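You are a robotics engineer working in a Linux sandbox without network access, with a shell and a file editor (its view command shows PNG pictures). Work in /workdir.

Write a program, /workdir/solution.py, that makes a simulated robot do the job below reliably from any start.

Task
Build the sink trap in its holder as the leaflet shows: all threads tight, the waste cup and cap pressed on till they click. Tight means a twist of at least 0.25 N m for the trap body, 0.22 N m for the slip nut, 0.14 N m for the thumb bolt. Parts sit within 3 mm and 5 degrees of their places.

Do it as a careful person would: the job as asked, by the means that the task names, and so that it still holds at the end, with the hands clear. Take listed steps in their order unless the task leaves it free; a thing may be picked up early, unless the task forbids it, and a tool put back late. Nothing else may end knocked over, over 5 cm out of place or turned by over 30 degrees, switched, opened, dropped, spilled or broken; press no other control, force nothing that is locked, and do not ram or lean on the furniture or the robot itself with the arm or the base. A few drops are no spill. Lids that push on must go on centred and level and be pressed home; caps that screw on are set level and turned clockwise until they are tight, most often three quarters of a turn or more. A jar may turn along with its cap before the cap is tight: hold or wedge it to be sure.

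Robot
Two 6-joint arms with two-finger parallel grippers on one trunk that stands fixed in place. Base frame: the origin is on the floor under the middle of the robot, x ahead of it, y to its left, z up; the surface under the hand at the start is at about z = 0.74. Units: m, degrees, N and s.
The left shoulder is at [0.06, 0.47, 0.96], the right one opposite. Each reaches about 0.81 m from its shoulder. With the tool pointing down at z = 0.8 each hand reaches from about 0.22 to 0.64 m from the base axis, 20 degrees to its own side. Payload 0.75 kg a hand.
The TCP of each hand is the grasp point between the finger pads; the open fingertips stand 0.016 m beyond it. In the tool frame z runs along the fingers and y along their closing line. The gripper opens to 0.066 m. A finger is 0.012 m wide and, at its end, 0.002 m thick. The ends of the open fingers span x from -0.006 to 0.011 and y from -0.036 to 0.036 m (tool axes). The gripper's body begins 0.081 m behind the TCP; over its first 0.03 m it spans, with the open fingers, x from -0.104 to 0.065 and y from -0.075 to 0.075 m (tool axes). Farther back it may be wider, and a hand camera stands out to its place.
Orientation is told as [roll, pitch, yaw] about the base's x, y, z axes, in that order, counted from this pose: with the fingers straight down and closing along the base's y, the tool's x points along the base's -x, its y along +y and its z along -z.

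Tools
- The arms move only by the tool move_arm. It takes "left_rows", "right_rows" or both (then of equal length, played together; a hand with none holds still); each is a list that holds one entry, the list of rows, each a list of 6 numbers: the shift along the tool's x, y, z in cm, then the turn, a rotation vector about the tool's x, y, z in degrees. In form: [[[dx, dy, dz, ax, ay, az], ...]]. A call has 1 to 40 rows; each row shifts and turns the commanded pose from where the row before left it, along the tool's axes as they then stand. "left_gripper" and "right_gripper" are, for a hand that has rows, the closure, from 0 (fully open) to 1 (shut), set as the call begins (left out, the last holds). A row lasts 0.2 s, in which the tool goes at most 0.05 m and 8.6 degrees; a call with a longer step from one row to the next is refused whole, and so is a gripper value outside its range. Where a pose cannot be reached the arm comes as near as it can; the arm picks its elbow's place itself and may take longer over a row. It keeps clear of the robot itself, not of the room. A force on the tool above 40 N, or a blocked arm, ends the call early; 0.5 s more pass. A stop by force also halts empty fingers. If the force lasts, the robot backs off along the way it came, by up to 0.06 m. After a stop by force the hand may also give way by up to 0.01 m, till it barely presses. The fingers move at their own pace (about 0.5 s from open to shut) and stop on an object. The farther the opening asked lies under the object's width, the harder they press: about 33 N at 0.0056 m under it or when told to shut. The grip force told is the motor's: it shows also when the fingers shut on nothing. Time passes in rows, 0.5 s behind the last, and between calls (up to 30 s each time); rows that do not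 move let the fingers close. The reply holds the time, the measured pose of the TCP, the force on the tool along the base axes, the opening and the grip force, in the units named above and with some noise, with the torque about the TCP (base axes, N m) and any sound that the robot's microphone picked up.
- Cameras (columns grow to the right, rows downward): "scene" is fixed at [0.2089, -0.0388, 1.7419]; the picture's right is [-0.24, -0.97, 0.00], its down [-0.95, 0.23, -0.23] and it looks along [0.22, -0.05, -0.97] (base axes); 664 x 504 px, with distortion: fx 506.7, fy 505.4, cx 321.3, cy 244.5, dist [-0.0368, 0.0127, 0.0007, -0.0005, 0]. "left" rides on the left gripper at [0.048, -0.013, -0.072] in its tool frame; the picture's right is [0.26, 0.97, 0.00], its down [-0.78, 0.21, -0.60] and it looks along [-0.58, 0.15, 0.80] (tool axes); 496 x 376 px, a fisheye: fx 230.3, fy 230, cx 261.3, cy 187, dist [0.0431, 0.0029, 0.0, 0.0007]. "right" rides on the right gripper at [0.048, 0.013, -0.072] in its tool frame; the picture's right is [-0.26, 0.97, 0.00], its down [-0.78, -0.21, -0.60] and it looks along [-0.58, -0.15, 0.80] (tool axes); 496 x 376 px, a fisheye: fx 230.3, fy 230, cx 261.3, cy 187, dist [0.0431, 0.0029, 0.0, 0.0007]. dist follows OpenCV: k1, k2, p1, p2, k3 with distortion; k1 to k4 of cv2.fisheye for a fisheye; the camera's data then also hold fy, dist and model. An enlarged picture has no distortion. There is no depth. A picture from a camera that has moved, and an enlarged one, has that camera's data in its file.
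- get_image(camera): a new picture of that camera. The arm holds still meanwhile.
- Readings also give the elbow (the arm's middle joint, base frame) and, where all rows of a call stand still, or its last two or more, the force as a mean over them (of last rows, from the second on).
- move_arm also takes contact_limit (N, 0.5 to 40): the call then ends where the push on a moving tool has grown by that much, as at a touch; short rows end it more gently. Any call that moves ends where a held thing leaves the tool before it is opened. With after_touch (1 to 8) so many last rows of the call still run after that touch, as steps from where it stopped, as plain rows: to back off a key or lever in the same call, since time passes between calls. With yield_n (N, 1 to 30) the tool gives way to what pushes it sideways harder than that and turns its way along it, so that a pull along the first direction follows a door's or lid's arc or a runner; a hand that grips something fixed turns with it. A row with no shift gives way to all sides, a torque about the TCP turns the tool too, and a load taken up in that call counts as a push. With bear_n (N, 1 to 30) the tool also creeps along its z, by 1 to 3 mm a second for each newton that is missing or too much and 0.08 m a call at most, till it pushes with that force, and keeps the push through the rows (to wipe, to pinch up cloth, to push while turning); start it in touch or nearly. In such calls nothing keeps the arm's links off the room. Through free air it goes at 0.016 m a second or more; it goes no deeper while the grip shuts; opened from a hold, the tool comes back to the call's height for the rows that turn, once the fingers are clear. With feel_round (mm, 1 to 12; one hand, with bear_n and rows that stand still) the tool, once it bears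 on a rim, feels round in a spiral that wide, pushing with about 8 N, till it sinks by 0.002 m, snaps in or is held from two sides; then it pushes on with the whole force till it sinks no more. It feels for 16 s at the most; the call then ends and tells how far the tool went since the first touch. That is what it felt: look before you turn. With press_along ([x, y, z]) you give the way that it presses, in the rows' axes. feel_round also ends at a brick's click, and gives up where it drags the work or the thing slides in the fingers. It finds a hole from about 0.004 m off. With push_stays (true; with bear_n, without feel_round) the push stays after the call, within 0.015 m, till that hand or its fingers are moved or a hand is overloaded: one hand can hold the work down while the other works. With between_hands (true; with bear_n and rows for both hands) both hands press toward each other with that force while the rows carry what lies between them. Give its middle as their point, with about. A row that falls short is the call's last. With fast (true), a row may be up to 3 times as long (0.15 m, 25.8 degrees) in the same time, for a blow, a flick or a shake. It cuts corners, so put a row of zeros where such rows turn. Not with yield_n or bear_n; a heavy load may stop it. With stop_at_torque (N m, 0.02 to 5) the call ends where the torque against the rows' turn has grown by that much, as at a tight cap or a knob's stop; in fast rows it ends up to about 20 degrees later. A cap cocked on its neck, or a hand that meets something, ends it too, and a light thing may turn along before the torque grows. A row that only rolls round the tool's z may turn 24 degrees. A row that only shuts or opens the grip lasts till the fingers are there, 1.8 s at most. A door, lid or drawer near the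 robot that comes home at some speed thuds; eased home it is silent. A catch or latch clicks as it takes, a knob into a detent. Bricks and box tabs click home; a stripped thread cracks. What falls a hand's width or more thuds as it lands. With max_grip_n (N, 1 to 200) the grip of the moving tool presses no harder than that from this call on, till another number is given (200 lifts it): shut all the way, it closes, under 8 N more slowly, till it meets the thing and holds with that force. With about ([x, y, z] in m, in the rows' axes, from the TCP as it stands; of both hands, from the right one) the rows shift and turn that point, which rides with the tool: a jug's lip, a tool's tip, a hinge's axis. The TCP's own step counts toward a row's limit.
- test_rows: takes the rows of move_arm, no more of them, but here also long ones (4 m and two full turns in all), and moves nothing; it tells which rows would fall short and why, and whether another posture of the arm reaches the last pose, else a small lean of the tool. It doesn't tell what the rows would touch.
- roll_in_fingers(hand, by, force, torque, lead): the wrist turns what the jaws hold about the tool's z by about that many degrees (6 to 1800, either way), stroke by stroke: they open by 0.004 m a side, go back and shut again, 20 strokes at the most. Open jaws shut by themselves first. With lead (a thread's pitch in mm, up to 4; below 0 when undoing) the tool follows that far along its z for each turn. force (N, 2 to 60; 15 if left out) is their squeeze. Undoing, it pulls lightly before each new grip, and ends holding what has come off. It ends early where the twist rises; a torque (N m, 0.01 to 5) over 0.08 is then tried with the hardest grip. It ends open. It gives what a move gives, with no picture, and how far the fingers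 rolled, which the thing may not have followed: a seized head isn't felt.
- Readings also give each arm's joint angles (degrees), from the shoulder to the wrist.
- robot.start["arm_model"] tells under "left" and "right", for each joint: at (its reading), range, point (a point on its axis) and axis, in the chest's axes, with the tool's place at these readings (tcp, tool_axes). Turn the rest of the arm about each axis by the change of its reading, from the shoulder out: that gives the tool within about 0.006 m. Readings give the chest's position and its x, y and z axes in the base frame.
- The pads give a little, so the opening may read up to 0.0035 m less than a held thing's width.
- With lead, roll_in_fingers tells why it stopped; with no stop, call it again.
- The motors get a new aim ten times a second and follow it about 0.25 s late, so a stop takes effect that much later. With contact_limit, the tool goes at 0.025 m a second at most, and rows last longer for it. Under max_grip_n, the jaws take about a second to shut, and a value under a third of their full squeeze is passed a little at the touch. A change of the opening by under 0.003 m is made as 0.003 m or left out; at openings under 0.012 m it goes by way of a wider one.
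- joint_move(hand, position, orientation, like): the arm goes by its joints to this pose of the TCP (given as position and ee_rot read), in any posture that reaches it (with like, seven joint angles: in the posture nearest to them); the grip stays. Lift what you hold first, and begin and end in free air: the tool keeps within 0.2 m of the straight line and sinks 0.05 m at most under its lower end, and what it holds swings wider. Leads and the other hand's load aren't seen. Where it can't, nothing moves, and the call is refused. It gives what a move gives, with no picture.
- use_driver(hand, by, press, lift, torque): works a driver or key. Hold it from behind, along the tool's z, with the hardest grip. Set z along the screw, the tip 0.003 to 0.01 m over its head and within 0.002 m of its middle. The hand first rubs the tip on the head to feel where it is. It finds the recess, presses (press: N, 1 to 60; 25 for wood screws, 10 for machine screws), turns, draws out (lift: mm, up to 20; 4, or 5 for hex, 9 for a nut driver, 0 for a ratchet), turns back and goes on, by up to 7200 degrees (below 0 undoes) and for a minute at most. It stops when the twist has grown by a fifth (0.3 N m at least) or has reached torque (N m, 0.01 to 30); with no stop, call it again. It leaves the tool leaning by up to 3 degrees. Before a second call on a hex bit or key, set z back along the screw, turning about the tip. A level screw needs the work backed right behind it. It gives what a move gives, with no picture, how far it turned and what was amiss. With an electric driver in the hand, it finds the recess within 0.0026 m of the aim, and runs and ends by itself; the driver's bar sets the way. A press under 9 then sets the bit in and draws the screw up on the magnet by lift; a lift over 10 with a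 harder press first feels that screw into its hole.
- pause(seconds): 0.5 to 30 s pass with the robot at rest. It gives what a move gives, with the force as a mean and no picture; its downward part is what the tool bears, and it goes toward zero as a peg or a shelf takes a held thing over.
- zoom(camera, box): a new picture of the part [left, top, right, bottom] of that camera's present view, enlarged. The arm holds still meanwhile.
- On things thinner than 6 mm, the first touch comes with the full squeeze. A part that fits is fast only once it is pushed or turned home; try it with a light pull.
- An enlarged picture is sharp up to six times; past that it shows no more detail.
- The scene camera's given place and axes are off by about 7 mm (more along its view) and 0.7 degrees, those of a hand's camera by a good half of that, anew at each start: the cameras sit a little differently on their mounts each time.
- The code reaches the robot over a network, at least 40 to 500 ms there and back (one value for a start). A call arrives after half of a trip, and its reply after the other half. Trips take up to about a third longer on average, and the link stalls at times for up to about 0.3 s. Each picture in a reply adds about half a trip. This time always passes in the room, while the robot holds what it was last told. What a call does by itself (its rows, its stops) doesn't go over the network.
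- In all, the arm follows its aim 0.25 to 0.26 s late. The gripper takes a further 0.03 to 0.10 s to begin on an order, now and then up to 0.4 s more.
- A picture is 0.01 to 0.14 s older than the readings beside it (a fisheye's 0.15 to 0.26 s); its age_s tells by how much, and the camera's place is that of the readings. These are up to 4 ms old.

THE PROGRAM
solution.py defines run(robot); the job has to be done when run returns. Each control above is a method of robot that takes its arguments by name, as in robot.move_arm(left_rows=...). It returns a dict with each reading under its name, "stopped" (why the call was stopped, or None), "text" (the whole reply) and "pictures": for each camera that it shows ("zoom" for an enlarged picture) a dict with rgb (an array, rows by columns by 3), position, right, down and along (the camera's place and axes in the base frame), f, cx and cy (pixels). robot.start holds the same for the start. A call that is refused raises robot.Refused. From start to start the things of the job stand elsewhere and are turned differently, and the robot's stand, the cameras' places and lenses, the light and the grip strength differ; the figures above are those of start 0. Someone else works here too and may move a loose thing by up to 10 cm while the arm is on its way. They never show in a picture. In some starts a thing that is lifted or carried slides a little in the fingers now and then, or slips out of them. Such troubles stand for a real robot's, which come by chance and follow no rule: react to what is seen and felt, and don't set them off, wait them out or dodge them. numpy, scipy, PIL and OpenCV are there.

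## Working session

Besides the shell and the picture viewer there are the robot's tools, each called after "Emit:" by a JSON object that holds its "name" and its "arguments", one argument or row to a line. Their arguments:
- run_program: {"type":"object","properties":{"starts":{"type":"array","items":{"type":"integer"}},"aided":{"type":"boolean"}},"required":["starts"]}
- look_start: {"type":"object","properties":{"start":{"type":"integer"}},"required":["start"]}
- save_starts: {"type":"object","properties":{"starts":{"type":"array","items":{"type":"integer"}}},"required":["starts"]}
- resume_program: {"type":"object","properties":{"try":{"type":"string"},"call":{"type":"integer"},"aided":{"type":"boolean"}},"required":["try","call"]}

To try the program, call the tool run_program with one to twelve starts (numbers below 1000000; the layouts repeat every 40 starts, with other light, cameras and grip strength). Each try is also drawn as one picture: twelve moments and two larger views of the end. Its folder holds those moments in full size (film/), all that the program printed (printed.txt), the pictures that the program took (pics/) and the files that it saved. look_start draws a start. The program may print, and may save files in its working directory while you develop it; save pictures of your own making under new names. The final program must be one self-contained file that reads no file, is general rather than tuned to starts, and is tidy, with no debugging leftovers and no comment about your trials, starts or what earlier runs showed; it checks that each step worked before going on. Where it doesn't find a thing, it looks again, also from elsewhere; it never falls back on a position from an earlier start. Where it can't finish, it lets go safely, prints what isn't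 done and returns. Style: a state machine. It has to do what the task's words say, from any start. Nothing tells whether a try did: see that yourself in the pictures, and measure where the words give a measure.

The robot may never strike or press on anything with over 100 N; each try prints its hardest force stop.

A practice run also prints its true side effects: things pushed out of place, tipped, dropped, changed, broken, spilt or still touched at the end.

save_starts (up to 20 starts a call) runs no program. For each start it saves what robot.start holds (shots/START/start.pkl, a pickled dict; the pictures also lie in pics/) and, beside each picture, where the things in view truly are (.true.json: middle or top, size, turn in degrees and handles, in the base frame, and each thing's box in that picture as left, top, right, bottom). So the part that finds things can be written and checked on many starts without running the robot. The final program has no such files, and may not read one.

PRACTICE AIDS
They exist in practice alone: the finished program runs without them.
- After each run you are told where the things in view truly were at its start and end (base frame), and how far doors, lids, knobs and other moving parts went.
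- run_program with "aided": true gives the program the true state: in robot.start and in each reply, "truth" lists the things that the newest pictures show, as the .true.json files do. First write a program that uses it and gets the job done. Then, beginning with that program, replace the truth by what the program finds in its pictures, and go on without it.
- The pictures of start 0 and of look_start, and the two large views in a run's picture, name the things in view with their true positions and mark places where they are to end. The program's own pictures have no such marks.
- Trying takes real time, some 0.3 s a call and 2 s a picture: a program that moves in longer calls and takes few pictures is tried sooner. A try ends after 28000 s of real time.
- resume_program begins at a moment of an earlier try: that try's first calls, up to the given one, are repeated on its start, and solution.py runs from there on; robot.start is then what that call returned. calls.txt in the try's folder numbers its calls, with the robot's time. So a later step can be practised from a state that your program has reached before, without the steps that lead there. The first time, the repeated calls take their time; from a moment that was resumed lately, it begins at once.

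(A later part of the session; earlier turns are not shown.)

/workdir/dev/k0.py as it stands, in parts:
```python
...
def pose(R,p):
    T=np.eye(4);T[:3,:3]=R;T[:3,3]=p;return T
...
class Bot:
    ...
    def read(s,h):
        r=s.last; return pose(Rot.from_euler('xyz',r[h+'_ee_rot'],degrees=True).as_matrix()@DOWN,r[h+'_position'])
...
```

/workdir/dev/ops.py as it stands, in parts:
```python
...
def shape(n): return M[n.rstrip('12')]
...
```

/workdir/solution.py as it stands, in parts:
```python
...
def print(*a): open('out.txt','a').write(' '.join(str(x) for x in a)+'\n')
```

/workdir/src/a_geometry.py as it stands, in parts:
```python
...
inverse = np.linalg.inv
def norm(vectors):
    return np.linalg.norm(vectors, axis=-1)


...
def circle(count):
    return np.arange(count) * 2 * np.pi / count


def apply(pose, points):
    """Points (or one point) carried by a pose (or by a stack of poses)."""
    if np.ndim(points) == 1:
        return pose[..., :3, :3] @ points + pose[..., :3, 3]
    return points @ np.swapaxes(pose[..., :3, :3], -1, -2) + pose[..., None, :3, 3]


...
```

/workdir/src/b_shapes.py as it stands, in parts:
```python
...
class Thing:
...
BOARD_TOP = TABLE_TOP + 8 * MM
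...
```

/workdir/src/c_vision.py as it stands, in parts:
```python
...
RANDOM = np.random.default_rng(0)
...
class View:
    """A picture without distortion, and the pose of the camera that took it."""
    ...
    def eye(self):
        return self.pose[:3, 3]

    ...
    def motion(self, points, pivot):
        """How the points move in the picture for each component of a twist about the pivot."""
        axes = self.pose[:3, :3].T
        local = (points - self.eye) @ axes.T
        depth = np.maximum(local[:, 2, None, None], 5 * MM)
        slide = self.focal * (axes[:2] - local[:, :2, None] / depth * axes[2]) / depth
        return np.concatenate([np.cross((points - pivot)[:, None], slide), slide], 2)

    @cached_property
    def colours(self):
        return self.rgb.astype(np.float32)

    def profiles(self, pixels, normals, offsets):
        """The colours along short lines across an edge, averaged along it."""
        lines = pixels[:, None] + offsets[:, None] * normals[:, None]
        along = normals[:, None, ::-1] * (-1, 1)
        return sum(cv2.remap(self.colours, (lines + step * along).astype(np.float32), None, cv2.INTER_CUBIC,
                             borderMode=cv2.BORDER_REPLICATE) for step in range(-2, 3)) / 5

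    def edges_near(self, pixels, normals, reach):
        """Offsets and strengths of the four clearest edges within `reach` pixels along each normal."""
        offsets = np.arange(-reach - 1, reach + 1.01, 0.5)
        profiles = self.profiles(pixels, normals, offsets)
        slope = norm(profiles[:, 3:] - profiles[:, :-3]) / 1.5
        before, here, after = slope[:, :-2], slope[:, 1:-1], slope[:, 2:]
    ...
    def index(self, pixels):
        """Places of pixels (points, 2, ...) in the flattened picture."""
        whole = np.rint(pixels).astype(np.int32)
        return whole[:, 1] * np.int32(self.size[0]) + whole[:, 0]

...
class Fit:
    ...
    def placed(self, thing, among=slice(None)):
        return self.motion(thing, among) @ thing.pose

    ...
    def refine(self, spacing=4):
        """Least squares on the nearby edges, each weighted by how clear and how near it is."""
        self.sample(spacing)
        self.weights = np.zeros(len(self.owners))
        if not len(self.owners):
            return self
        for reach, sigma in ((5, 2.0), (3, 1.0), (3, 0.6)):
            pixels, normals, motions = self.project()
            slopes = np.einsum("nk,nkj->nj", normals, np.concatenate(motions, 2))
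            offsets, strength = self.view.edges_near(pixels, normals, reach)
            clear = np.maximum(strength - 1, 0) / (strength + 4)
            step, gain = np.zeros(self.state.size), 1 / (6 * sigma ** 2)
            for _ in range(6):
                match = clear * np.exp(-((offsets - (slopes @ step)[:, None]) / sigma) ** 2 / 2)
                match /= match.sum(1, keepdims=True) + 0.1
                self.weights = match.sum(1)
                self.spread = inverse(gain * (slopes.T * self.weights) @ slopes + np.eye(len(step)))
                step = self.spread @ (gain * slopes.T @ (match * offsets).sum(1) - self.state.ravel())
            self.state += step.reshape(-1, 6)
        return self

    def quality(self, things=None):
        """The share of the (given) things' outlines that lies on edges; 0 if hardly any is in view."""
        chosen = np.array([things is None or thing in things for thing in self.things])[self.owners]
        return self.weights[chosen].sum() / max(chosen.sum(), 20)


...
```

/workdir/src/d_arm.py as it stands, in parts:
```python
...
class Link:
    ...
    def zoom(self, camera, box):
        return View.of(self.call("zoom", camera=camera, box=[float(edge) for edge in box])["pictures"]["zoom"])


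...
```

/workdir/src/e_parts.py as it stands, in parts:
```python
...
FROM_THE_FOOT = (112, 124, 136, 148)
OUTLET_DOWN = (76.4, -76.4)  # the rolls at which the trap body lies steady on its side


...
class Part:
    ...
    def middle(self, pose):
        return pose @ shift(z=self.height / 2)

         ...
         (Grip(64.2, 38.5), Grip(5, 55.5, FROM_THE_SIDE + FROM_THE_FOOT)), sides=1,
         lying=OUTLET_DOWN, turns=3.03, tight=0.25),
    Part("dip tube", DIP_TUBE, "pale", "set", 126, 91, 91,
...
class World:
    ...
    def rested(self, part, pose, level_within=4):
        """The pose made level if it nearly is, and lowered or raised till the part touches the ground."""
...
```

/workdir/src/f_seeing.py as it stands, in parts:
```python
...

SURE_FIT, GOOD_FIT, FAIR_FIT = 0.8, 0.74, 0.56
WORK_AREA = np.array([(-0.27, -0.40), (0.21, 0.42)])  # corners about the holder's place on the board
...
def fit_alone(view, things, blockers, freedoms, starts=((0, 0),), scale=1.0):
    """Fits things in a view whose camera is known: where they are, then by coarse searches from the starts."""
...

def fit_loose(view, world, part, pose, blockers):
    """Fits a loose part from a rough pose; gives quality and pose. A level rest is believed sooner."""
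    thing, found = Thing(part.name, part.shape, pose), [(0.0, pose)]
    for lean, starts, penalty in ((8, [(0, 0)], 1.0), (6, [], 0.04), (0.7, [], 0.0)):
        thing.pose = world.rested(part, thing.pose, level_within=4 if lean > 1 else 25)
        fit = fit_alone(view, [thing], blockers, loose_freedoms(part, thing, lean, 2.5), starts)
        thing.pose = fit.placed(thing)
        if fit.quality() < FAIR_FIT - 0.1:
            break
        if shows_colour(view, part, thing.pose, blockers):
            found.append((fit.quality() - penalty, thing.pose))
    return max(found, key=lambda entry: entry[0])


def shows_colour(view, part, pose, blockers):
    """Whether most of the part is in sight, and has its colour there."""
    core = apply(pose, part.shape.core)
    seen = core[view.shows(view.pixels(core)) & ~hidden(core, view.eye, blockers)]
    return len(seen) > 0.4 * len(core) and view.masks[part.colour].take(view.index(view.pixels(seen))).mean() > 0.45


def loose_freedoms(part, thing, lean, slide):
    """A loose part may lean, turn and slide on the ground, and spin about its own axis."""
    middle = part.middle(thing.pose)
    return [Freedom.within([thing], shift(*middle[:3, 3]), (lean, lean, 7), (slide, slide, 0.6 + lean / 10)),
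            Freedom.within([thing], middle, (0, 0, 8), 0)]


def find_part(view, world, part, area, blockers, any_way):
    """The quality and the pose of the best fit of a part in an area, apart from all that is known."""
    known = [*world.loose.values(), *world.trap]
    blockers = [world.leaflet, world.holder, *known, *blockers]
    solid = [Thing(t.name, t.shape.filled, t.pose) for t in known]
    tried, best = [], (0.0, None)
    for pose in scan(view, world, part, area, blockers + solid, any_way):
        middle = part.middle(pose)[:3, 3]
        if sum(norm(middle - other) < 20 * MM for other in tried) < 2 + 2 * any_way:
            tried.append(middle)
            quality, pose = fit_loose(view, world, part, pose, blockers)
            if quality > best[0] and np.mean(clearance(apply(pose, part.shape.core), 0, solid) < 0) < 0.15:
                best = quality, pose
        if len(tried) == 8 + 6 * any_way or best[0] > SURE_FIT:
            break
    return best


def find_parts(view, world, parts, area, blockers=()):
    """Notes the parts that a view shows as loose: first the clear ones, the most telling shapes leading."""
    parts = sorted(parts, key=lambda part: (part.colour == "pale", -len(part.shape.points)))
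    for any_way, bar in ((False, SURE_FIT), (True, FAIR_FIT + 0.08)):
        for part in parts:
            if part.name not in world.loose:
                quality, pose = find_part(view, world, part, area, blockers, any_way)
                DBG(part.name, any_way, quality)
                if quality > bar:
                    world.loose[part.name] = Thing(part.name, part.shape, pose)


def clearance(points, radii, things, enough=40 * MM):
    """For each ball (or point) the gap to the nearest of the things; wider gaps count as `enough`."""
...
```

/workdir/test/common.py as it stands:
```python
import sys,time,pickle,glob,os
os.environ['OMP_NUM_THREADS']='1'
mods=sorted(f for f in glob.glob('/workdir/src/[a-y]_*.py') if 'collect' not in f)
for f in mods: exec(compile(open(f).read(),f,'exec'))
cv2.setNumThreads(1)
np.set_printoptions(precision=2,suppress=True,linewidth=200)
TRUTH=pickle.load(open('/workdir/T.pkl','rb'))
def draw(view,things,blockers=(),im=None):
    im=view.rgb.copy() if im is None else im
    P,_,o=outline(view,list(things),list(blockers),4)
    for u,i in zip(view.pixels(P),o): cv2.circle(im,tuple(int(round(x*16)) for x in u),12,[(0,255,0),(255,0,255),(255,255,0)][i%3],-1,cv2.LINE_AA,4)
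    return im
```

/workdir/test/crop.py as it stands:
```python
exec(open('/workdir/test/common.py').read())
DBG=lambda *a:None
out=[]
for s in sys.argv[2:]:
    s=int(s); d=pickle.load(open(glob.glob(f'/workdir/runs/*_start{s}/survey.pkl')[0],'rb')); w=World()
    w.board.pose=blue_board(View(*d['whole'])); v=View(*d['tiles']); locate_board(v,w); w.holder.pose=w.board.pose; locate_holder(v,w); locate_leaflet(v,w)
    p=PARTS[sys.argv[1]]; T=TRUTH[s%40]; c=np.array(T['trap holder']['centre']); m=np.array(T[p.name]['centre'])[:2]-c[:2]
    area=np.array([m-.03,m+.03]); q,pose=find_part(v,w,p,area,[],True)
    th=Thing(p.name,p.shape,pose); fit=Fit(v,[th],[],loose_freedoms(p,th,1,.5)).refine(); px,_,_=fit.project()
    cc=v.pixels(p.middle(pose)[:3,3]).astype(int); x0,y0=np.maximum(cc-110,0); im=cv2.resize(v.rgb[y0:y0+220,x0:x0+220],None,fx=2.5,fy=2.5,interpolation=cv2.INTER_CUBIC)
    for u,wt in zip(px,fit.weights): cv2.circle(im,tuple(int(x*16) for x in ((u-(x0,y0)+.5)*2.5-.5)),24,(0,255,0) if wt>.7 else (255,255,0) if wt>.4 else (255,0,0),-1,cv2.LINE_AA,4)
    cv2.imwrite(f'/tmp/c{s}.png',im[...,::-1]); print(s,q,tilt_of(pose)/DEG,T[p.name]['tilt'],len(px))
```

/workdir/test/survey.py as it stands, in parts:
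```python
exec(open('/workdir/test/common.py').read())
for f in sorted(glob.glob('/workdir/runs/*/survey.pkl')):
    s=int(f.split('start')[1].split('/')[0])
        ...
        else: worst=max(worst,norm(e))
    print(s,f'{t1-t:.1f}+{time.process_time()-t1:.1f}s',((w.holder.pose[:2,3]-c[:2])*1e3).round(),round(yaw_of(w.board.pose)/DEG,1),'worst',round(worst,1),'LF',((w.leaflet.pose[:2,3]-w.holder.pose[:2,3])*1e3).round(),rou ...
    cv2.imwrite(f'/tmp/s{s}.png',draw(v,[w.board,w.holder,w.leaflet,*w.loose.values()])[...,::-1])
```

View /tmp/m.png

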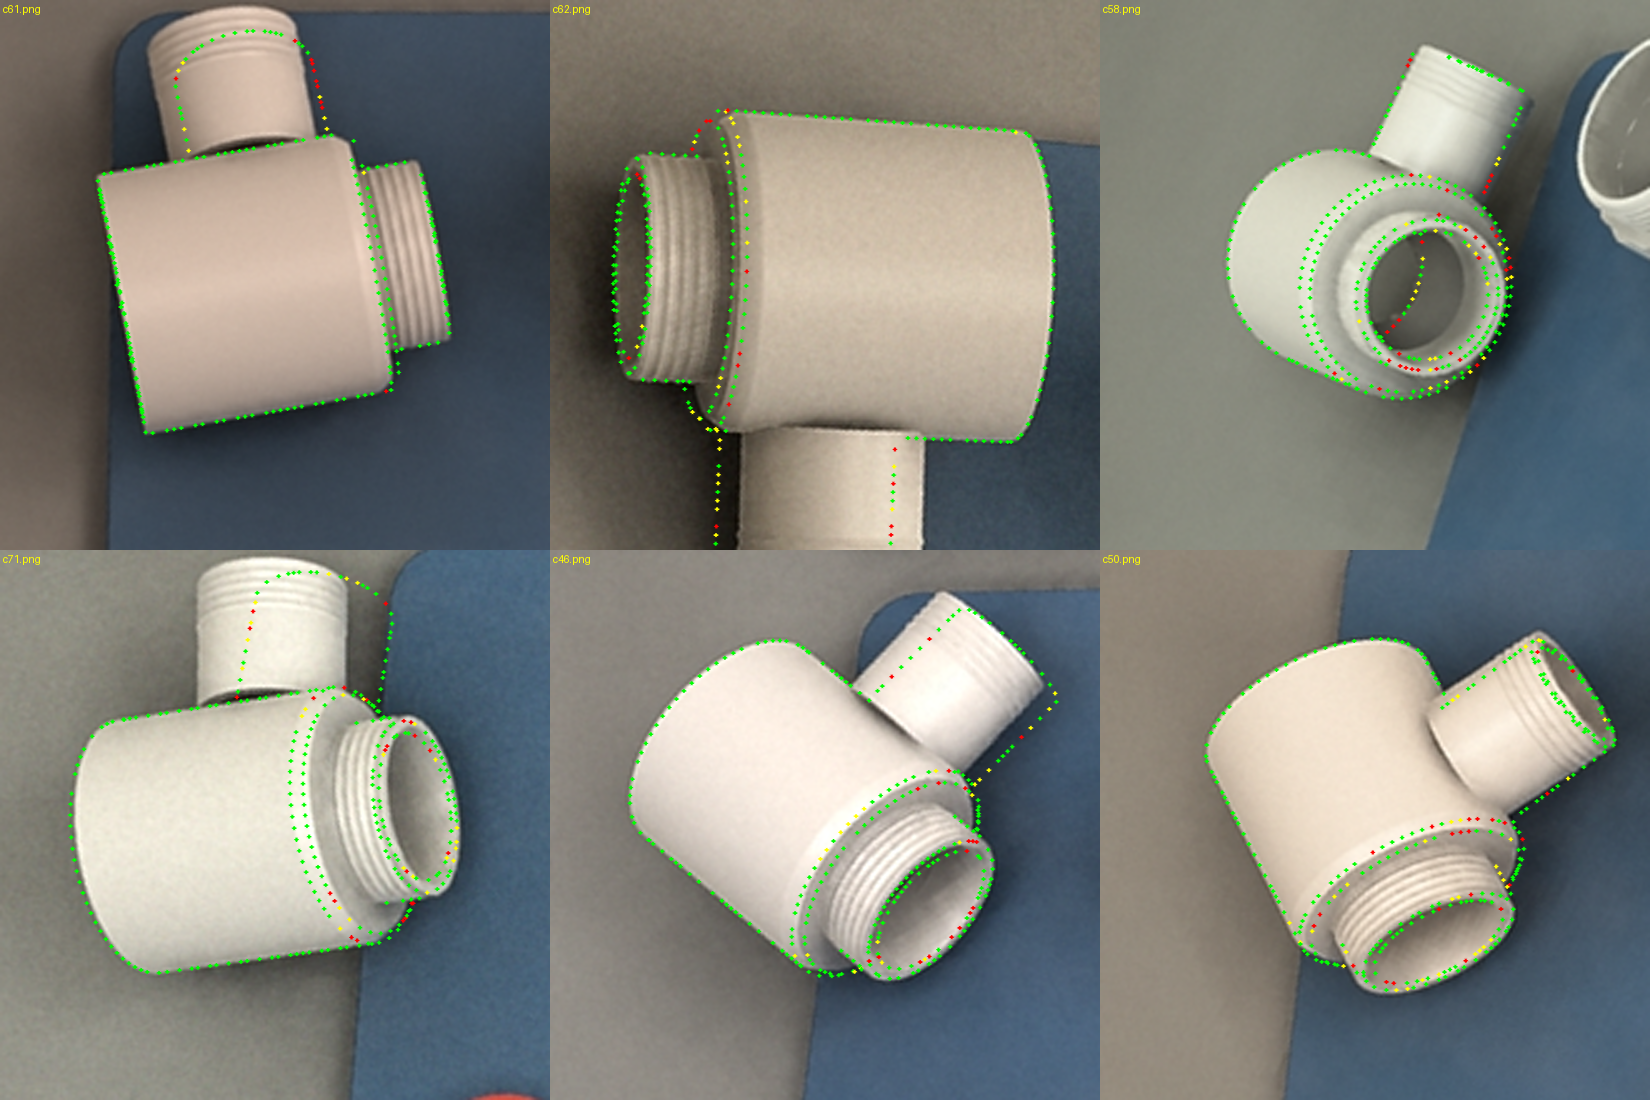

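```bash
cd /workdir && cat > /tmp/g.py <<'E'
exec(open('/workdir/test/common.py').read())
def grain(v):
    px=RANDOM.uniform(.2,.8,(400,2))*v.size; a=RANDOM.uniform(0,6.3,400)
    o,s=v.edges_near(px,np.c_[np.cos(a),np.sin(a)],3); return np.percentile(s[:,0],[25,50,75]).round(1)
for f in sorted(glob.glob('/workdir/runs/*/survey.pkl')):
    d=pickle.load(open(f,'rb')); print(f[14:26],grain(View(*d['tiles'])),end='; ')
print()
from PIL import Image
fs=sorted(glob.glob('/workdir/runs/0[12][0-9]*/pics/*zoom.png'))
print(len(fs))
for f in fs[::len(fs)//16]:
    im=np.array(Image.open(f).convert('RGB')); print(f[14:40],im.shape,grain(View(im,1,(0,0),np.eye(4))))
E
python3 /tmp/g.py; ls runs | tr '\n' ' '; cat dev/ops.py | head -120
```

```text
030_start0/s [2.3 3.1 4.5]; 030_start7/s [1.4 1.9 4.5]; 031_start41/ [1.  1.5 2.9]; 031_start42/ [2.7 3.5 5.2]; 031_start43/ [1.6 2.  2.9]; 031_start45/ [2.5 3.3 4.6]; 031_start46/ [1.9 2.6 4.2]; 031_start48/ [1.4 2.  3.2]; 031_start49/ [1.7 2.4 4.9]; 031_start50/ [1.5 2.  4.2]; 031_start58/ [1.1 1.6 3.3]; 031_start61/ [1.1 1.6 2.4]; 031_start62/ [2.7 3.6 5.1]; 031_start71/ [2.8 3.7 5.4]; 
184
010_start0/pics/004_zoom.p (496, 496, 3) [1.1 1.6 2.7]
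010_start13/pics/011_zoom. (496, 496, 3) [1.2 1.7 3. ]
010_start4/pics/102_zoom.p (496, 496, 3) [2.9 4.  7.6]
011_start4/pics/005_zoom.p (496, 496, 3) [2.7 3.6 4.7]
013_start4/pics/041_zoom.p (496, 496, 3) [1.2 2.2 6.9]
015_start4/pics/070_zoom.p (496, 496, 3) [1.2 2.2 7.9]
015_start4/pics/127_zoom.p (496, 496, 3) [1.2 1.9 7.2]
017_start4/pics/213_zoom.p (496, 496, 3) [ 1.3  2.8 10.1]
018_start4/pics/322_zoom.p (496, 496, 3) [ 1.5  2.8 15.8]
021_start4/pics/359_zoom.p (496, 496, 3) [ 1.3  2.3 12.8]
022_start4/pics/420_zoom.p (496, 496, 3) [2.8 3.6 5.4]
025_start4/pics/464_zoom.p (496, 496, 3) [3.2 4.2 6.6]
025_start4/pics/563_zoom.p (496, 496, 3) [3.  3.9 5.7]
026_start4/pics/647_zoom.p (496, 496, 3) [3.1 4.  9.8]
028_start4/pics/655_zoom.p (496, 496, 3) [2.9 3.8 5.7]
028_start4/pics/731_zoom.p (496, 496, 3) [3.  4.2 8.2]
029_start4/pics/862_zoom.p (496, 496, 3) [ 3.   4.3 12.3]
003_start0 004_start0 005_start0 006_start0 007_start0 007_start4 007_start8 008_start0 008_start4 009_start0 010_start0 010_start13 010_start4 010_start8 011_start4 012_start4 013_start4 014_start4 015_start4 016_start4 017_start4 018_start4 019_start0 020_start11 020_start4 020_start5 021_start4 022_start4 023_start4 024_start4 025_start4 026_start4 027_start4 028_start4 029_start4 030_start0 030_start7 031_start41 031_start42 031_start43 031_start45 031_start46 031_start48 031_start49 031_start50 031_start58 031_start61 031_start62 031_start71 from arm import *
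PINCH=np.array([.0065,0,.014]); BZ=.748
def calibrate(a):
    v=a.shot((130,80,390,300)); m0=a.mount; x=np.zeros(6); P=[];Tn=[]
    for sg in(1,-1):
        for A,B,t0,t1,n,pol in (((-.86,0,16),(-24.5,6.56,-48),.04,.6,16,-1),((8,3.04,16),(14.3,13.36,-12),.06,.8,12,1),((8,0,16),(-.86,0,16),.25,.75,3,-1)):
            A,B=[np.array([p[0],sg*(p[1]+a.width/2e-3),p[2]])*MM for p in(A,B)]; P.append(A+np.outer(np.linspace(t0,t1,n),B-A)); Tn+=[(B-A)/np.linalg.norm(B-A)*sg*pol]*n
    P,Tn=np.vstack(P),np.array(Tn); lg=np.log(v.img.max(2)+30); Pi=np.diag(1/np.array([.005]*3+[.004]*3)**2); F=shift(*m0[:3,3]); v.T=m0; loc=apply(inv(F),P)
    for reach in (40,25,15,8,4,3):
        W=apply(F,loc); uv,n=normals(v,W,Tn); s=np.arange(-reach-2,reach+2.01,.25); q=(uv[:,None]+s[None,:,None]*n[:,None]).astype(np.float32)
        pr=cv2.remap(lg,q[...,0],q[...,1],cv2.INTER_CUBIC,borderMode=cv2.BORDER_REPLICATE); g=pr[:,12:]-pr[:,:-12]; o=s[6:-6][g.argmax(1)]; ok=g.max(1)>.2
        J=np.einsum('nk,nkj->nj',n,jac(v,W,F[:3,3])); d=np.zeros(6)
        for it in range(8):
            wt=ok/(1+(o-J@d)**2/(reach/5)**2); d=np.linalg.solve((J.T*wt)@J+Pi,(J.T*wt)@o-Pi@x)
        F=twist(F,d); x+=d
    a.mount=shift(*m0[:3,3])@inv(F)@m0; print('mount',a.h,fmt(diff(a.mount,m0)),np.mean(ok&(np.abs(o)<1)))
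def setup(w):
    c=np.array([t for t in w.r.start['truth'] if t['name']=='trap holder'][0]['centre'])-[.0005,0,0]; w.c=c; w.things={'board':shift(c[0],c[1],BZ),'ring1':shift(c[0]-.045,c[1]+.125,.7555),'ring2':shift(c[0]-.045,c[1]-.125,.7555)}; w.fixed=set(w.things)
def shape(n): return M[n.rstrip('12')]
HT=dict(sed=.056,body=.068,tube=.095,washer=.007,nut=.02,cup=.041,strainer=.017,cap=.014,bolt=.042,ring=.0038)
def scene(w,names): return [(shape(n),w.things[n]) for n in names]
def hand_at(p,yaw,pitch,roll=0): return hand(p,yaw,pitch,roll)@shift(*-PINCH)
def radial(h,p): return np.degrees(np.arctan2(p[1]-SH[h][1],p[0]-SH[h][0]))
def look(a,box=(70,0,450,260),loc=True):
    w=a.w; v=a.shot(box)
    if loc: a.localise([v],scene(w,w.fixed),scene(w,set(w.things)-w.fixed))
    return v
def fit(v,name,T,others,ang,pos,rounds=5):
    ang,pos=np.broadcast_to(ang,3),np.broadcast_to(pos,3); cov=np.diag(np.r_[D(ang),np.array(pos)*MM])**2; c=apply(T,np.array([0,0,HT[name.rstrip('12')]/2])); th=[(shape(name),T)]; best=None
    for tr in range(2):
        F=coarse([v],th,others,c,cov,rounds) if tr else None; r=fine([v],th,others,c,cov,F)
        if best is None or r[2]>best[2]: best=r
    global lastq; F,H,q,n=best; lastq=q; T2=F@shift(*-c)@T; print(f'fit {name} #{v.n} q={q:.2f} n={n}',fmt(diff(T2,T)),'sd',fmt(np.sqrt(np.diag(np.linalg.inv(H+np.linalg.inv(cov)))))); return T2
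def fitloose(a,v,name,ang=(.3,.3,5),pos=(2,2,.7)):
    w=a.w; w.things[name]=fit(v,name,w.things[name],scene(w,set(w.things)-{name})+a.own(),ang,pos); return w.things[name]
def fitheld(a,v,ang=3,pos=1.5):
    n,g=a.held; T=fit(v,n,a.T@g,scene(a.w,a.w.things)+a.own()[:1],ang,pos); a.held=(n,inv(a.T)@T); return T
def show(a,v):
    cv2.imwrite(f'd{v.n:03d}.png',draw(v,scene(a.w,a.w.things)+a.own()[1:],a.own()[:1])[...,::-1])
def tilt(T): return np.degrees(np.arccos(min(1,T[2,2])))
def state(a,t=''): print(t,'z',round(apply(a.T,PINCH)[2]*1e3,1),'F',a.F,'Tq',a.Tq,'w',a.width,'gf',a.w.last[a.h+'_grip_force'],[l for l in a.w.last['text'].split('\n') if 'sound' in l or 'hear' in l])
def truthpose(w,name,k=0):
    c,yaw,t=w.tr(name)[k]; return pose(rz(D(yaw)),np.array(c)-[0,0,HT[name]/2])
def pick(a,name,h,pitch,yaw=None,force=None,open=.066,width=0,off=(0,0,0)):
    w=a.w; p=w.things[name][:3,3]; yaw=radial(a.h,p) if yaw is None else yaw; G=lambda:hand_at(apply(w.things[name],np.array([0,0,h]))+off,yaw,pitch)
    up=HT[name.rstrip('12')]-h
    a.joint(shift(0,0,up+.06)@G()); v=look(a); a.line(shift(0,0,up+.015)@G(),grip=1-open/.066); v=look(a); w.fixed.discard(name); fitloose(a,v,name); show(a,v)
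    a.settle(shift(0,0,up+.004)@G(),.0012); print('at',fmt(a.settle(G(),.0009))); T0=a.T
    a.grip(width,force,rows=8); state(a,'gripped'); print('moved',fmt(diff(a.T,T0))); a.held=(name.rstrip('12'),inv(a.T)@w.things.pop(name))
def held_to(a,T): return T@inv(a.held[1])
def release(a,name,T=None,width=.066):
    a.w.things[name]=a.T@a.held[1] if T is None else T; a.held=None; a.grip(width,200,rows=4)
def yawof(T): return np.arctan2(T[1,0]-T[0,1],T[0,0]+T[1,1])
KJ=np.array([145,190,270,30,130,15.])
def press(a,F,Tq=(0,0,0),rows=6,at=None,**k):
    q=a.q; J=jacobian(a.h,q,apply(fk(a.h,q),PINCH) if at is None else at); u=q+a.lag(q,0*q)+J.T@np.r_[Tq,F]/KJ
    return a.send([a.u+(u-a.u)*t for t in(.33,.66,1)]+[u]*rows,**k)
def hover(a,goal,n=2,tol=.0006,target=None,draw=True):
    for i in range(n):
        v=look(a); fitheld(a,v)
        if draw and i==n-1: show(a,v)
        print('hover',fmt(a.settle(held_to(a,goal),tol)))
def upright(a,p): return pose(rz(yawof(a.T@a.held[1])),p)
def about(c,deg): return shift(*c)@pose(rz(D(deg)),[0,0,0])@shift(*-c)
def turn(a,T0,c,d0,d1,F=0,Tq=0,step=4,**k):
    qs=[a.q]; n=int(np.ceil(abs(d1-d0)/step)); dz=apply(a.T,PINCH)[2]-apply(T0,PINCH)[2]
    for i in range(n): qs.append(a.solve(shift(0,0,dz if F else 0)@about(c,d0+(d1-d0)*(i+1)/n)@T0,qs[-1]))
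    J=jacobian(a.h,qs[-1],apply(fk(a.h,qs[-1]),PINCH)); return a.follow(qs[1:],extra=J.T@np.r_[0,0,Tq,0,0,-F]/KJ,learn=not F,**k)
def brief(a,names,t=''):
    w=a.w; r=w.last; extra=[l for l in r['text'].split('\n') if 'joints allow' not in l and not l.startswith(('clock','left','right','chest'))]
    P=apply(a.T,PINCH); print(t,'z',round(P[2]*1e3,1),'F',a.F,'Mz',round((a.Tq+np.cross(a.T[:3,3]-P,a.F))[2],2),a.width,*[f'{n}:{(np.array(x[0])*1e3).round().astype(int).tolist()},{x[1]:.0f},{x[2]}' for n in names for x in w.tr(n)[:1]],*extra)
def pick2(a,name,h,pitch,yaw,open=.066,width=0,off=(0,0,0),ang=(.3,.3,5),pos=(2,2,.7),force=200):
    w=a.w; up=HT[name.rstrip('12')]-h
    def G():
        T=w.things[name]; z=T[:3,2]; k=np.cross(UP,z); R=rv(k/max(1e-9,np.linalg.norm(k))*np.arccos(min(1,z[2])))
        return pose(R,T[:3,3])@hand_at(np.array([0,0,h])+off,yaw,pitch)
    a.joint(shift(0,0,up+.06)@G()); v=look(a); w.fixed.discard(name); fitloose(a,v,name,ang,pos); a.line(shift(0,0,up+.02)@G(),grip=1-open/.066); v=look(a); fitloose(a,v,name,np.minimum(ang,2),np.minimum(pos,1)); show(a,v)
    a.settle(shift(0,0,up+.004)@G(),.0012); print('at',fmt(a.settle(G(),.0009))); T0=a.T
    a.grip(width,force,rows=6); state(a,'gripped'); a.held=(name.rstrip('12'),inv(a.T)@w.things.pop(name))
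def okq(a,T):
    q=ik(a.h,T); return q is not None and q[4]>D(20) and q[2]>D(38) and abs(q[3])<D(130) and abs(q[5])<D(150) and q[1]<D(66)
def chooseyaw(a,name,h,pitch,pref):
    T=a.w.things[name]; z=T[:3,2]; k=np.cross(UP,z); R=rv(k/max(1e-9,np.linalg.norm(k))*np.arccos(min(1,z[2])))
    for y in sorted(range(-180,180,5),key=lambda y:abs(y-pref)):
        G=pose(R,T[:3,3])@hand_at([0,0,h],y,pitch)
        if okq(a,G) and okq(a,shift(0,0,.1)@G) and -G[2,2]>np.cos(D(47)): print('yaw',y); return y
def screw(a,name,h,pitch,mid,sw,N,n,zfine,open=.066,F=3,each=1):
    w=a.w; ab=lambda T:apply(T,np.array([0,0,h]))
    for k in range(n):
        T=w.things[name]; G=hand_at(ab(T),mid+sw/2,pitch); a.line(G,ang=6,grip=1-open/.066); v=look(a); T=fitloose(a,v,name,(1,1,.1),1.5); print(T[:3,3]*1e3)
        if k==0: show(a,v)
        c=ab(T); G=hand_at(c,mid+sw/2,pitch); a.settle(G,.0012,3); w.mark(f'{name}{k}')
        a.grip(0,200,rows=5); T0=a.T; m=8 if w.tr(name)[0][0][2]<zfine else each; y0=w.tr(name)[0][1]
        for i in range(m): turn(a,T0,c,-sw*i/m,-sw*(i+1)/m,F=F,relax=False); brief(a,N,f'{k}.{i}')
        dy=(y0-w.tr(name)[0][1])%360
        press(a,(0,0,0)); w.things[name]=about(c,-dy)@T; a.grip(open,rows=3)
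        if not sw-25<dy<sw+25: break
```

```bash
cd /workdir && python3 - <<'E'
p='src/c_vision.py'; s=open(p).read()
s=s.replace('''    @cached_property
    def masks(self):''','''    @cached_property
    def grain(self):
        """The strength of the edges that noise alone makes."""
        angles = circle(300)
        spots = RANDOM.uniform(0.2, 0.8, (300, 2)) * self.size
        return 1.5 * np.percentile(self.edges_near(spots, np.c_[np.cos(angles), np.sin(angles)], 3)[1][:, 0], 25)

    @cached_property
    def masks(self):''')
s=s.replace("clear = np.maximum(strength - 1, 0) / (strength + 4)","clear = np.maximum(strength - self.view.grain, 0) / (strength + 3)")
open(p,'w').write(s)
p='src/e_parts.py'; s=open(p).read()
s=s.replace("OUTLET_DOWN = (76.4, -76.4)  # the rolls at which the trap body lies steady on its side\n","").replace("lying=OUTLET_DOWN","lying=(90, -90)")
open(p,'w').write(s)
p='src/f_seeing.py'; s=open(p).read()
a=s.index('def fit_loose'); b=s.index('def shows_colour')
s=s[:a]+'''def fit_loose(view, world, part, pose, blockers):
    """Fits a loose part from a rough pose; gives evidence, quality and pose. A level rest is believed sooner."""
    thing, found = Thing(part.name, part.shape, pose), [(0.0, 0.0, pose)]
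    for lean, starts, belief in ((8, [(0, 0)], 0.0), (6, [], 0.93), (0.7, [], 1.0)):
        thing.pose = world.rested(part, thing.pose, level_within=4 if lean > 1 else 25)
        fit = fit_alone(view, [thing], blockers, loose_freedoms(part, thing, lean, 2.5), starts)
        thing.pose = fit.placed(thing)
        if fit.quality() < POOR_FIT:
            break
        if shows_colour(view, part, thing.pose, blockers):
            found.append((belief * (fit.weights - POOR_FIT).sum(), fit.quality(), thing.pose))
    return max(found, key=lambda entry: entry[0])


'''+s[b:]
s=s.replace("tried, best = [], (0.0, None)","tried, best = [], (0.0, 0.0, None)")
s=s.replace('''            quality, pose = fit_loose(view, world, part, pose, blockers)
            if quality > best[0] and np.mean(clearance(apply(pose, part.shape.core), 0, solid) < 0) < 0.15:
                best = quality, pose
        if len(tried) == 8 + 6 * any_way or best[0] > SURE_FIT:
            break
    return best
''','''            found = fit_loose(view, world, part, pose, blockers)
            DBG2(part, found)
            if found[0] > best[0] and np.mean(clearance(apply(found[2], part.shape.core), 0, solid) < 0) < 0.15:
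                best = found
        if len(tried) == 8 + 6 * any_way or (len(tried) > 2 and best[1] > GOOD_FIT):
            break
    return best[1:]
''')
s=s.replace('SURE_FIT, GOOD_FIT, FAIR_FIT = 0.8, 0.74, 0.56','SURE_FIT, GOOD_FIT, FAIR_FIT, POOR_FIT = 0.78, 0.66, 0.5, 0.35')
s=s.replace("((False, SURE_FIT), (True, FAIR_FIT + 0.08))","((False, GOOD_FIT), (True, FAIR_FIT))")
s=s.replace("key=lambda part: (part.colour == \"pale\", -len(part.shape.points))","key=lambda part: (part.colour == \"pale\", -len(part.shape.skin))")
open(p,'w').write(s)
p='test/survey.py'; s=open(p).read()
s=s.replace("log=[];","log=[]; fl={}\n    def DBG2(p,f):\n        T=TRUTH[s%40]; c=np.array(T['trap holder']['centre']); m=apply(inverse(w.holder.pose),p.middle(f[2])[:3,3])+[c[0],c[1],BOARD_TOP]\n        if min(norm(m-x['centre']) for x in T.values() if x['name'] in p.name)>.025 and f[1]>.5: fl[p.name[-6:]]=max(fl.get(p.name[-6:],0),round(float(f[1]),2))\n   ")
s=s.replace("' '.join(log),","' '.join(log),'FALSE',fl,")
open(p,'w').write(s)
E
sed -i 's/^DBG=.*/DBG=DBG2=lambda *a:None/' test/crop.py
(python3 test/survey.py 0 7 41 42 43 45 46 > /tmp/a.txt & python3 test/survey.py 48 49 50 58 61 62 71 >/tmp/b.txt; wait; cat /tmp/a.txt /tmp/b.txt)
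```

```text
0 1.1+9.4s [ 0. -6.] -0.4 worst 2.7 LF [162. -36.] 0  red washer [-0. -0.  3.] tilt 8/0; 
     b bolt 0.84 washer 0.89 g ring 0.89 g ring 0.89 p tube 0.87 p body 0.85 nt cup 0.85 te cup 0.80 rainer 0.89 ip nut 0.88 te cap 0.88 FALSE {'p tube': 0.58, 'p body': 0.63, 'nt cup': 0.78, 'te cup': 0.56, 'rainer': 0.57, 'ip nut': 0.58, 'te cap': 0.6}
7 0.6+9.9s [-12.   5.] -0.9 worst 2.8 LF [168. -34.] 6  
     b bolt 0.83 washer 0.89 g ring 0.88 g ring 0.88 p tube 0.84 p body 0.86 nt cup 0.87 te cup 0.85 rainer 0.88 ip nut 0.87 te cap 0.88 FALSE {'g ring': 0.56, 'p tube': 0.67, 'p body': 0.57, 'nt cup': 0.65, 'te cup': 0.58, 'ip nut': 0.61}
41 0.6+8.5s [ 5. 20.] 0.5 worst 2.5 LF [178.  12.] -10  red washer [-1. -0.  2.] tilt 8/0; 
     b bolt 0.81 washer 0.90 g ring 0.89 g ring 0.90 p tube 0.85 p body 0.82 nt cup 0.83 te cup 0.85 rainer 0.87 ip nut 0.89 te cap 0.88 FALSE {'g ring': 0.59, 'p tube': 0.69, 'p body': 0.66, 'nt cup': 0.79, 'rainer': 0.64, 'ip nut': 0.61, 'te cap': 0.68}
42 0.5+8.3s [-2.  1.] -0.1 worst 4.0 LF [136.  72.] -2  red washer [-0.  0.  3.] tilt 7/0; 
     b bolt 0.78 washer 0.90 g ring 0.87 g ring 0.88 p tube 0.82 p body 0.79 nt cup 0.80 te cup 0.81 rainer 0.89 ip nut 0.89 te cap 0.79 FALSE {'p tube': 0.58, 'p body': 0.62, 'nt cup': 0.79, 'rainer': 0.53}
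43 0.5+8.2s [-4. -6.] -0.4 worst 0.7 LF [160.  90.] -5  red washer [-1. -0.  5.] tilt 14/15; slip nut [-2. -0.  2.] tilt 1/14; thumb bolt [-0.  1. -1.] tilt 92/113; 
     b bolt 0.68 washer 0.86 g ring 0.88 g ring 0.89 p tube 0.80 p body 0.80 nt cup 0.83 te cup 0.83 rainer 0.88 ip nut 0.83 te cap 0.87 FALSE {'p tube': 0.68, 'p body': 0.58, 'nt cup': 0.79, 'ip nut': 0.62, 'te cap': 0.54}
45 0.5+18.7s [-1. -3.] -0.2 worst 2.8 LF [170. -46.] 12  slip nut [-2. -0.  3.] tilt 0/12; 
     b bolt 0.74 washer 0.88 g ring 0.86 g ring 0.87 p tube 0.78 p body 0.57 nt cup 0.84 te cup 0.80 rainer 0.89 ip nut 0.87 te cap 0.88 p body* 0.77 FALSE {'p tube': 0.61, 'p body': 0.57, 'nt cup': 0.78, 'te cup': 0.51, 'te cap': 0.57}
46 0.7+9.4s [14. -0.] 0.3 worst 2.0 LF [140.  65.] 4  
     b bolt 0.85 washer 0.88 g ring 0.88 g ring 0.89 p tube 0.80 p body 0.76 nt cup 0.83 te cup 0.81 rainer 0.88 ip nut 0.85 te cap 0.88 FALSE {'p body': 0.59, 'nt cup': 0.76, 'rainer': 0.55, 'ip nut': 0.5, 'te cap': 0.55}
48 1.2+11.4s [-0.  4.] 0.2 worst 1.4 LF [155.  15.] -1  upper sealing ring [ -0. 250.   0.] tilt 0/0; MISSING waste cap; 
     b bolt 0.80 washer 0.89 g ring 0.89 g ring 0.89 p tube 0.85 p body 0.81 nt cup 0.87 te cup 0.84 rainer 0.87 ip nut 0.89 te cap 0.59 te cap* 0.47 FALSE {'g ring': 0.89, 'p tube': 0.72, 'p body': 0.62, 'nt cup': 0.73, 'rainer': 0.62, 'te cap': 0.59}
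49 0.5+8.2s [-7. -4.] 0.4 worst 2.2 LF [143. -36.] -3  red washer [-0.  0.  4.] tilt 11/0; 
     b bolt 0.77 washer 0.88 g ring 0.88 g ring 0.89 p tube 0.79 p body 0.81 nt cup 0.81 te cup 0.80 rainer 0.88 ip nut 0.88 te cap 0.89 FALSE {'p tube': 0.59, 'p body': 0.59, 'nt cup': 0.72, 'te cup': 0.62, 'rainer': 0.62, 'ip nut': 0.54, 'te cap': 0.54}
50 0.7+9.4s [-5. -5.] 0.7 worst 3.9 LF [138.  75.] 2  red washer [-1. -2.  6.] tilt 22/15; 
     b bolt 0.78 washer 0.80 g ring 0.89 g ring 0.88 p tube 0.84 p body 0.78 nt cup 0.83 te cup 0.78 rainer 0.89 ip nut 0.89 te cap 0.89 FALSE {'p tube': 0.59, 'p body': 0.62, 'nt cup': 0.81, 'rainer': 0.63, 'ip nut': 0.52, 'te cap': 0.67}
58 0.7+18.8s [0. 1.] 0.2 worst 2.8 LF [174. -38.] 7  
     b bolt 0.74 washer 0.88 g ring 0.89 g ring 0.89 p tube 0.80 p body 0.66 nt cup 0.82 te cup 0.81 rainer 0.88 ip nut 0.88 te cap 0.85 p body* 0.78 FALSE {'p tube': 0.59, 'p body': 0.54, 'nt cup': 0.65, 'te cup': 0.58, 'rainer': 0.78, 'ip nut': 0.65, 'te cap': 0.82}
61 0.5+16.4s [1. 2.] 0.8 worst 3.6 LF [153. -48.] -2  
     b bolt 0.75 washer 0.85 g ring 0.88 g ring 0.88 p tube 0.80 p body 0.60 nt cup 0.82 te cup 0.75 rainer 0.88 ip nut 0.89 te cap 0.89 p body* 0.82 FALSE {'p tube': 0.67, 'p body': 0.62, 'nt cup': 0.76, 'te cup': 0.57, 'rainer': 0.59, 'ip nut': 0.57, 'te cap': 0.57}
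62 0.8+10.8s [-11.  -3.] -0.1 worst 0.7 LF [162.  49.] -8  trap body [-0.  2.  5.] tilt 107/108; 
     b bolt 0.78 washer 0.65 g ring 0.88 g ring 0.88 p tube 0.70 p body 0.70 nt cup 0.82 te cup 0.79 rainer 0.84 ip nut 0.83 te cap 0.88 washer* 0.88 FALSE {'p body': 0.51, 'nt cup': 0.56, 'te cup': 0.51, 'rainer': 0.52, 'te cap': 0.69}
71 0.6+9.7s [-2. -9.] -0.4 worst 1.7 LF [150.  93.] -6  
     b bolt 0.78 washer 0.88 g ring 0.87 g ring 0.87 p tube 0.76 p body 0.72 nt cup 0.79 te cup 0.77 rainer 0.89 ip nut 0.89 te cap 0.88 FALSE {'p tube': 0.54, 'p body': 0.57, 'nt cup': 0.75, 'te cap': 0.54}
```

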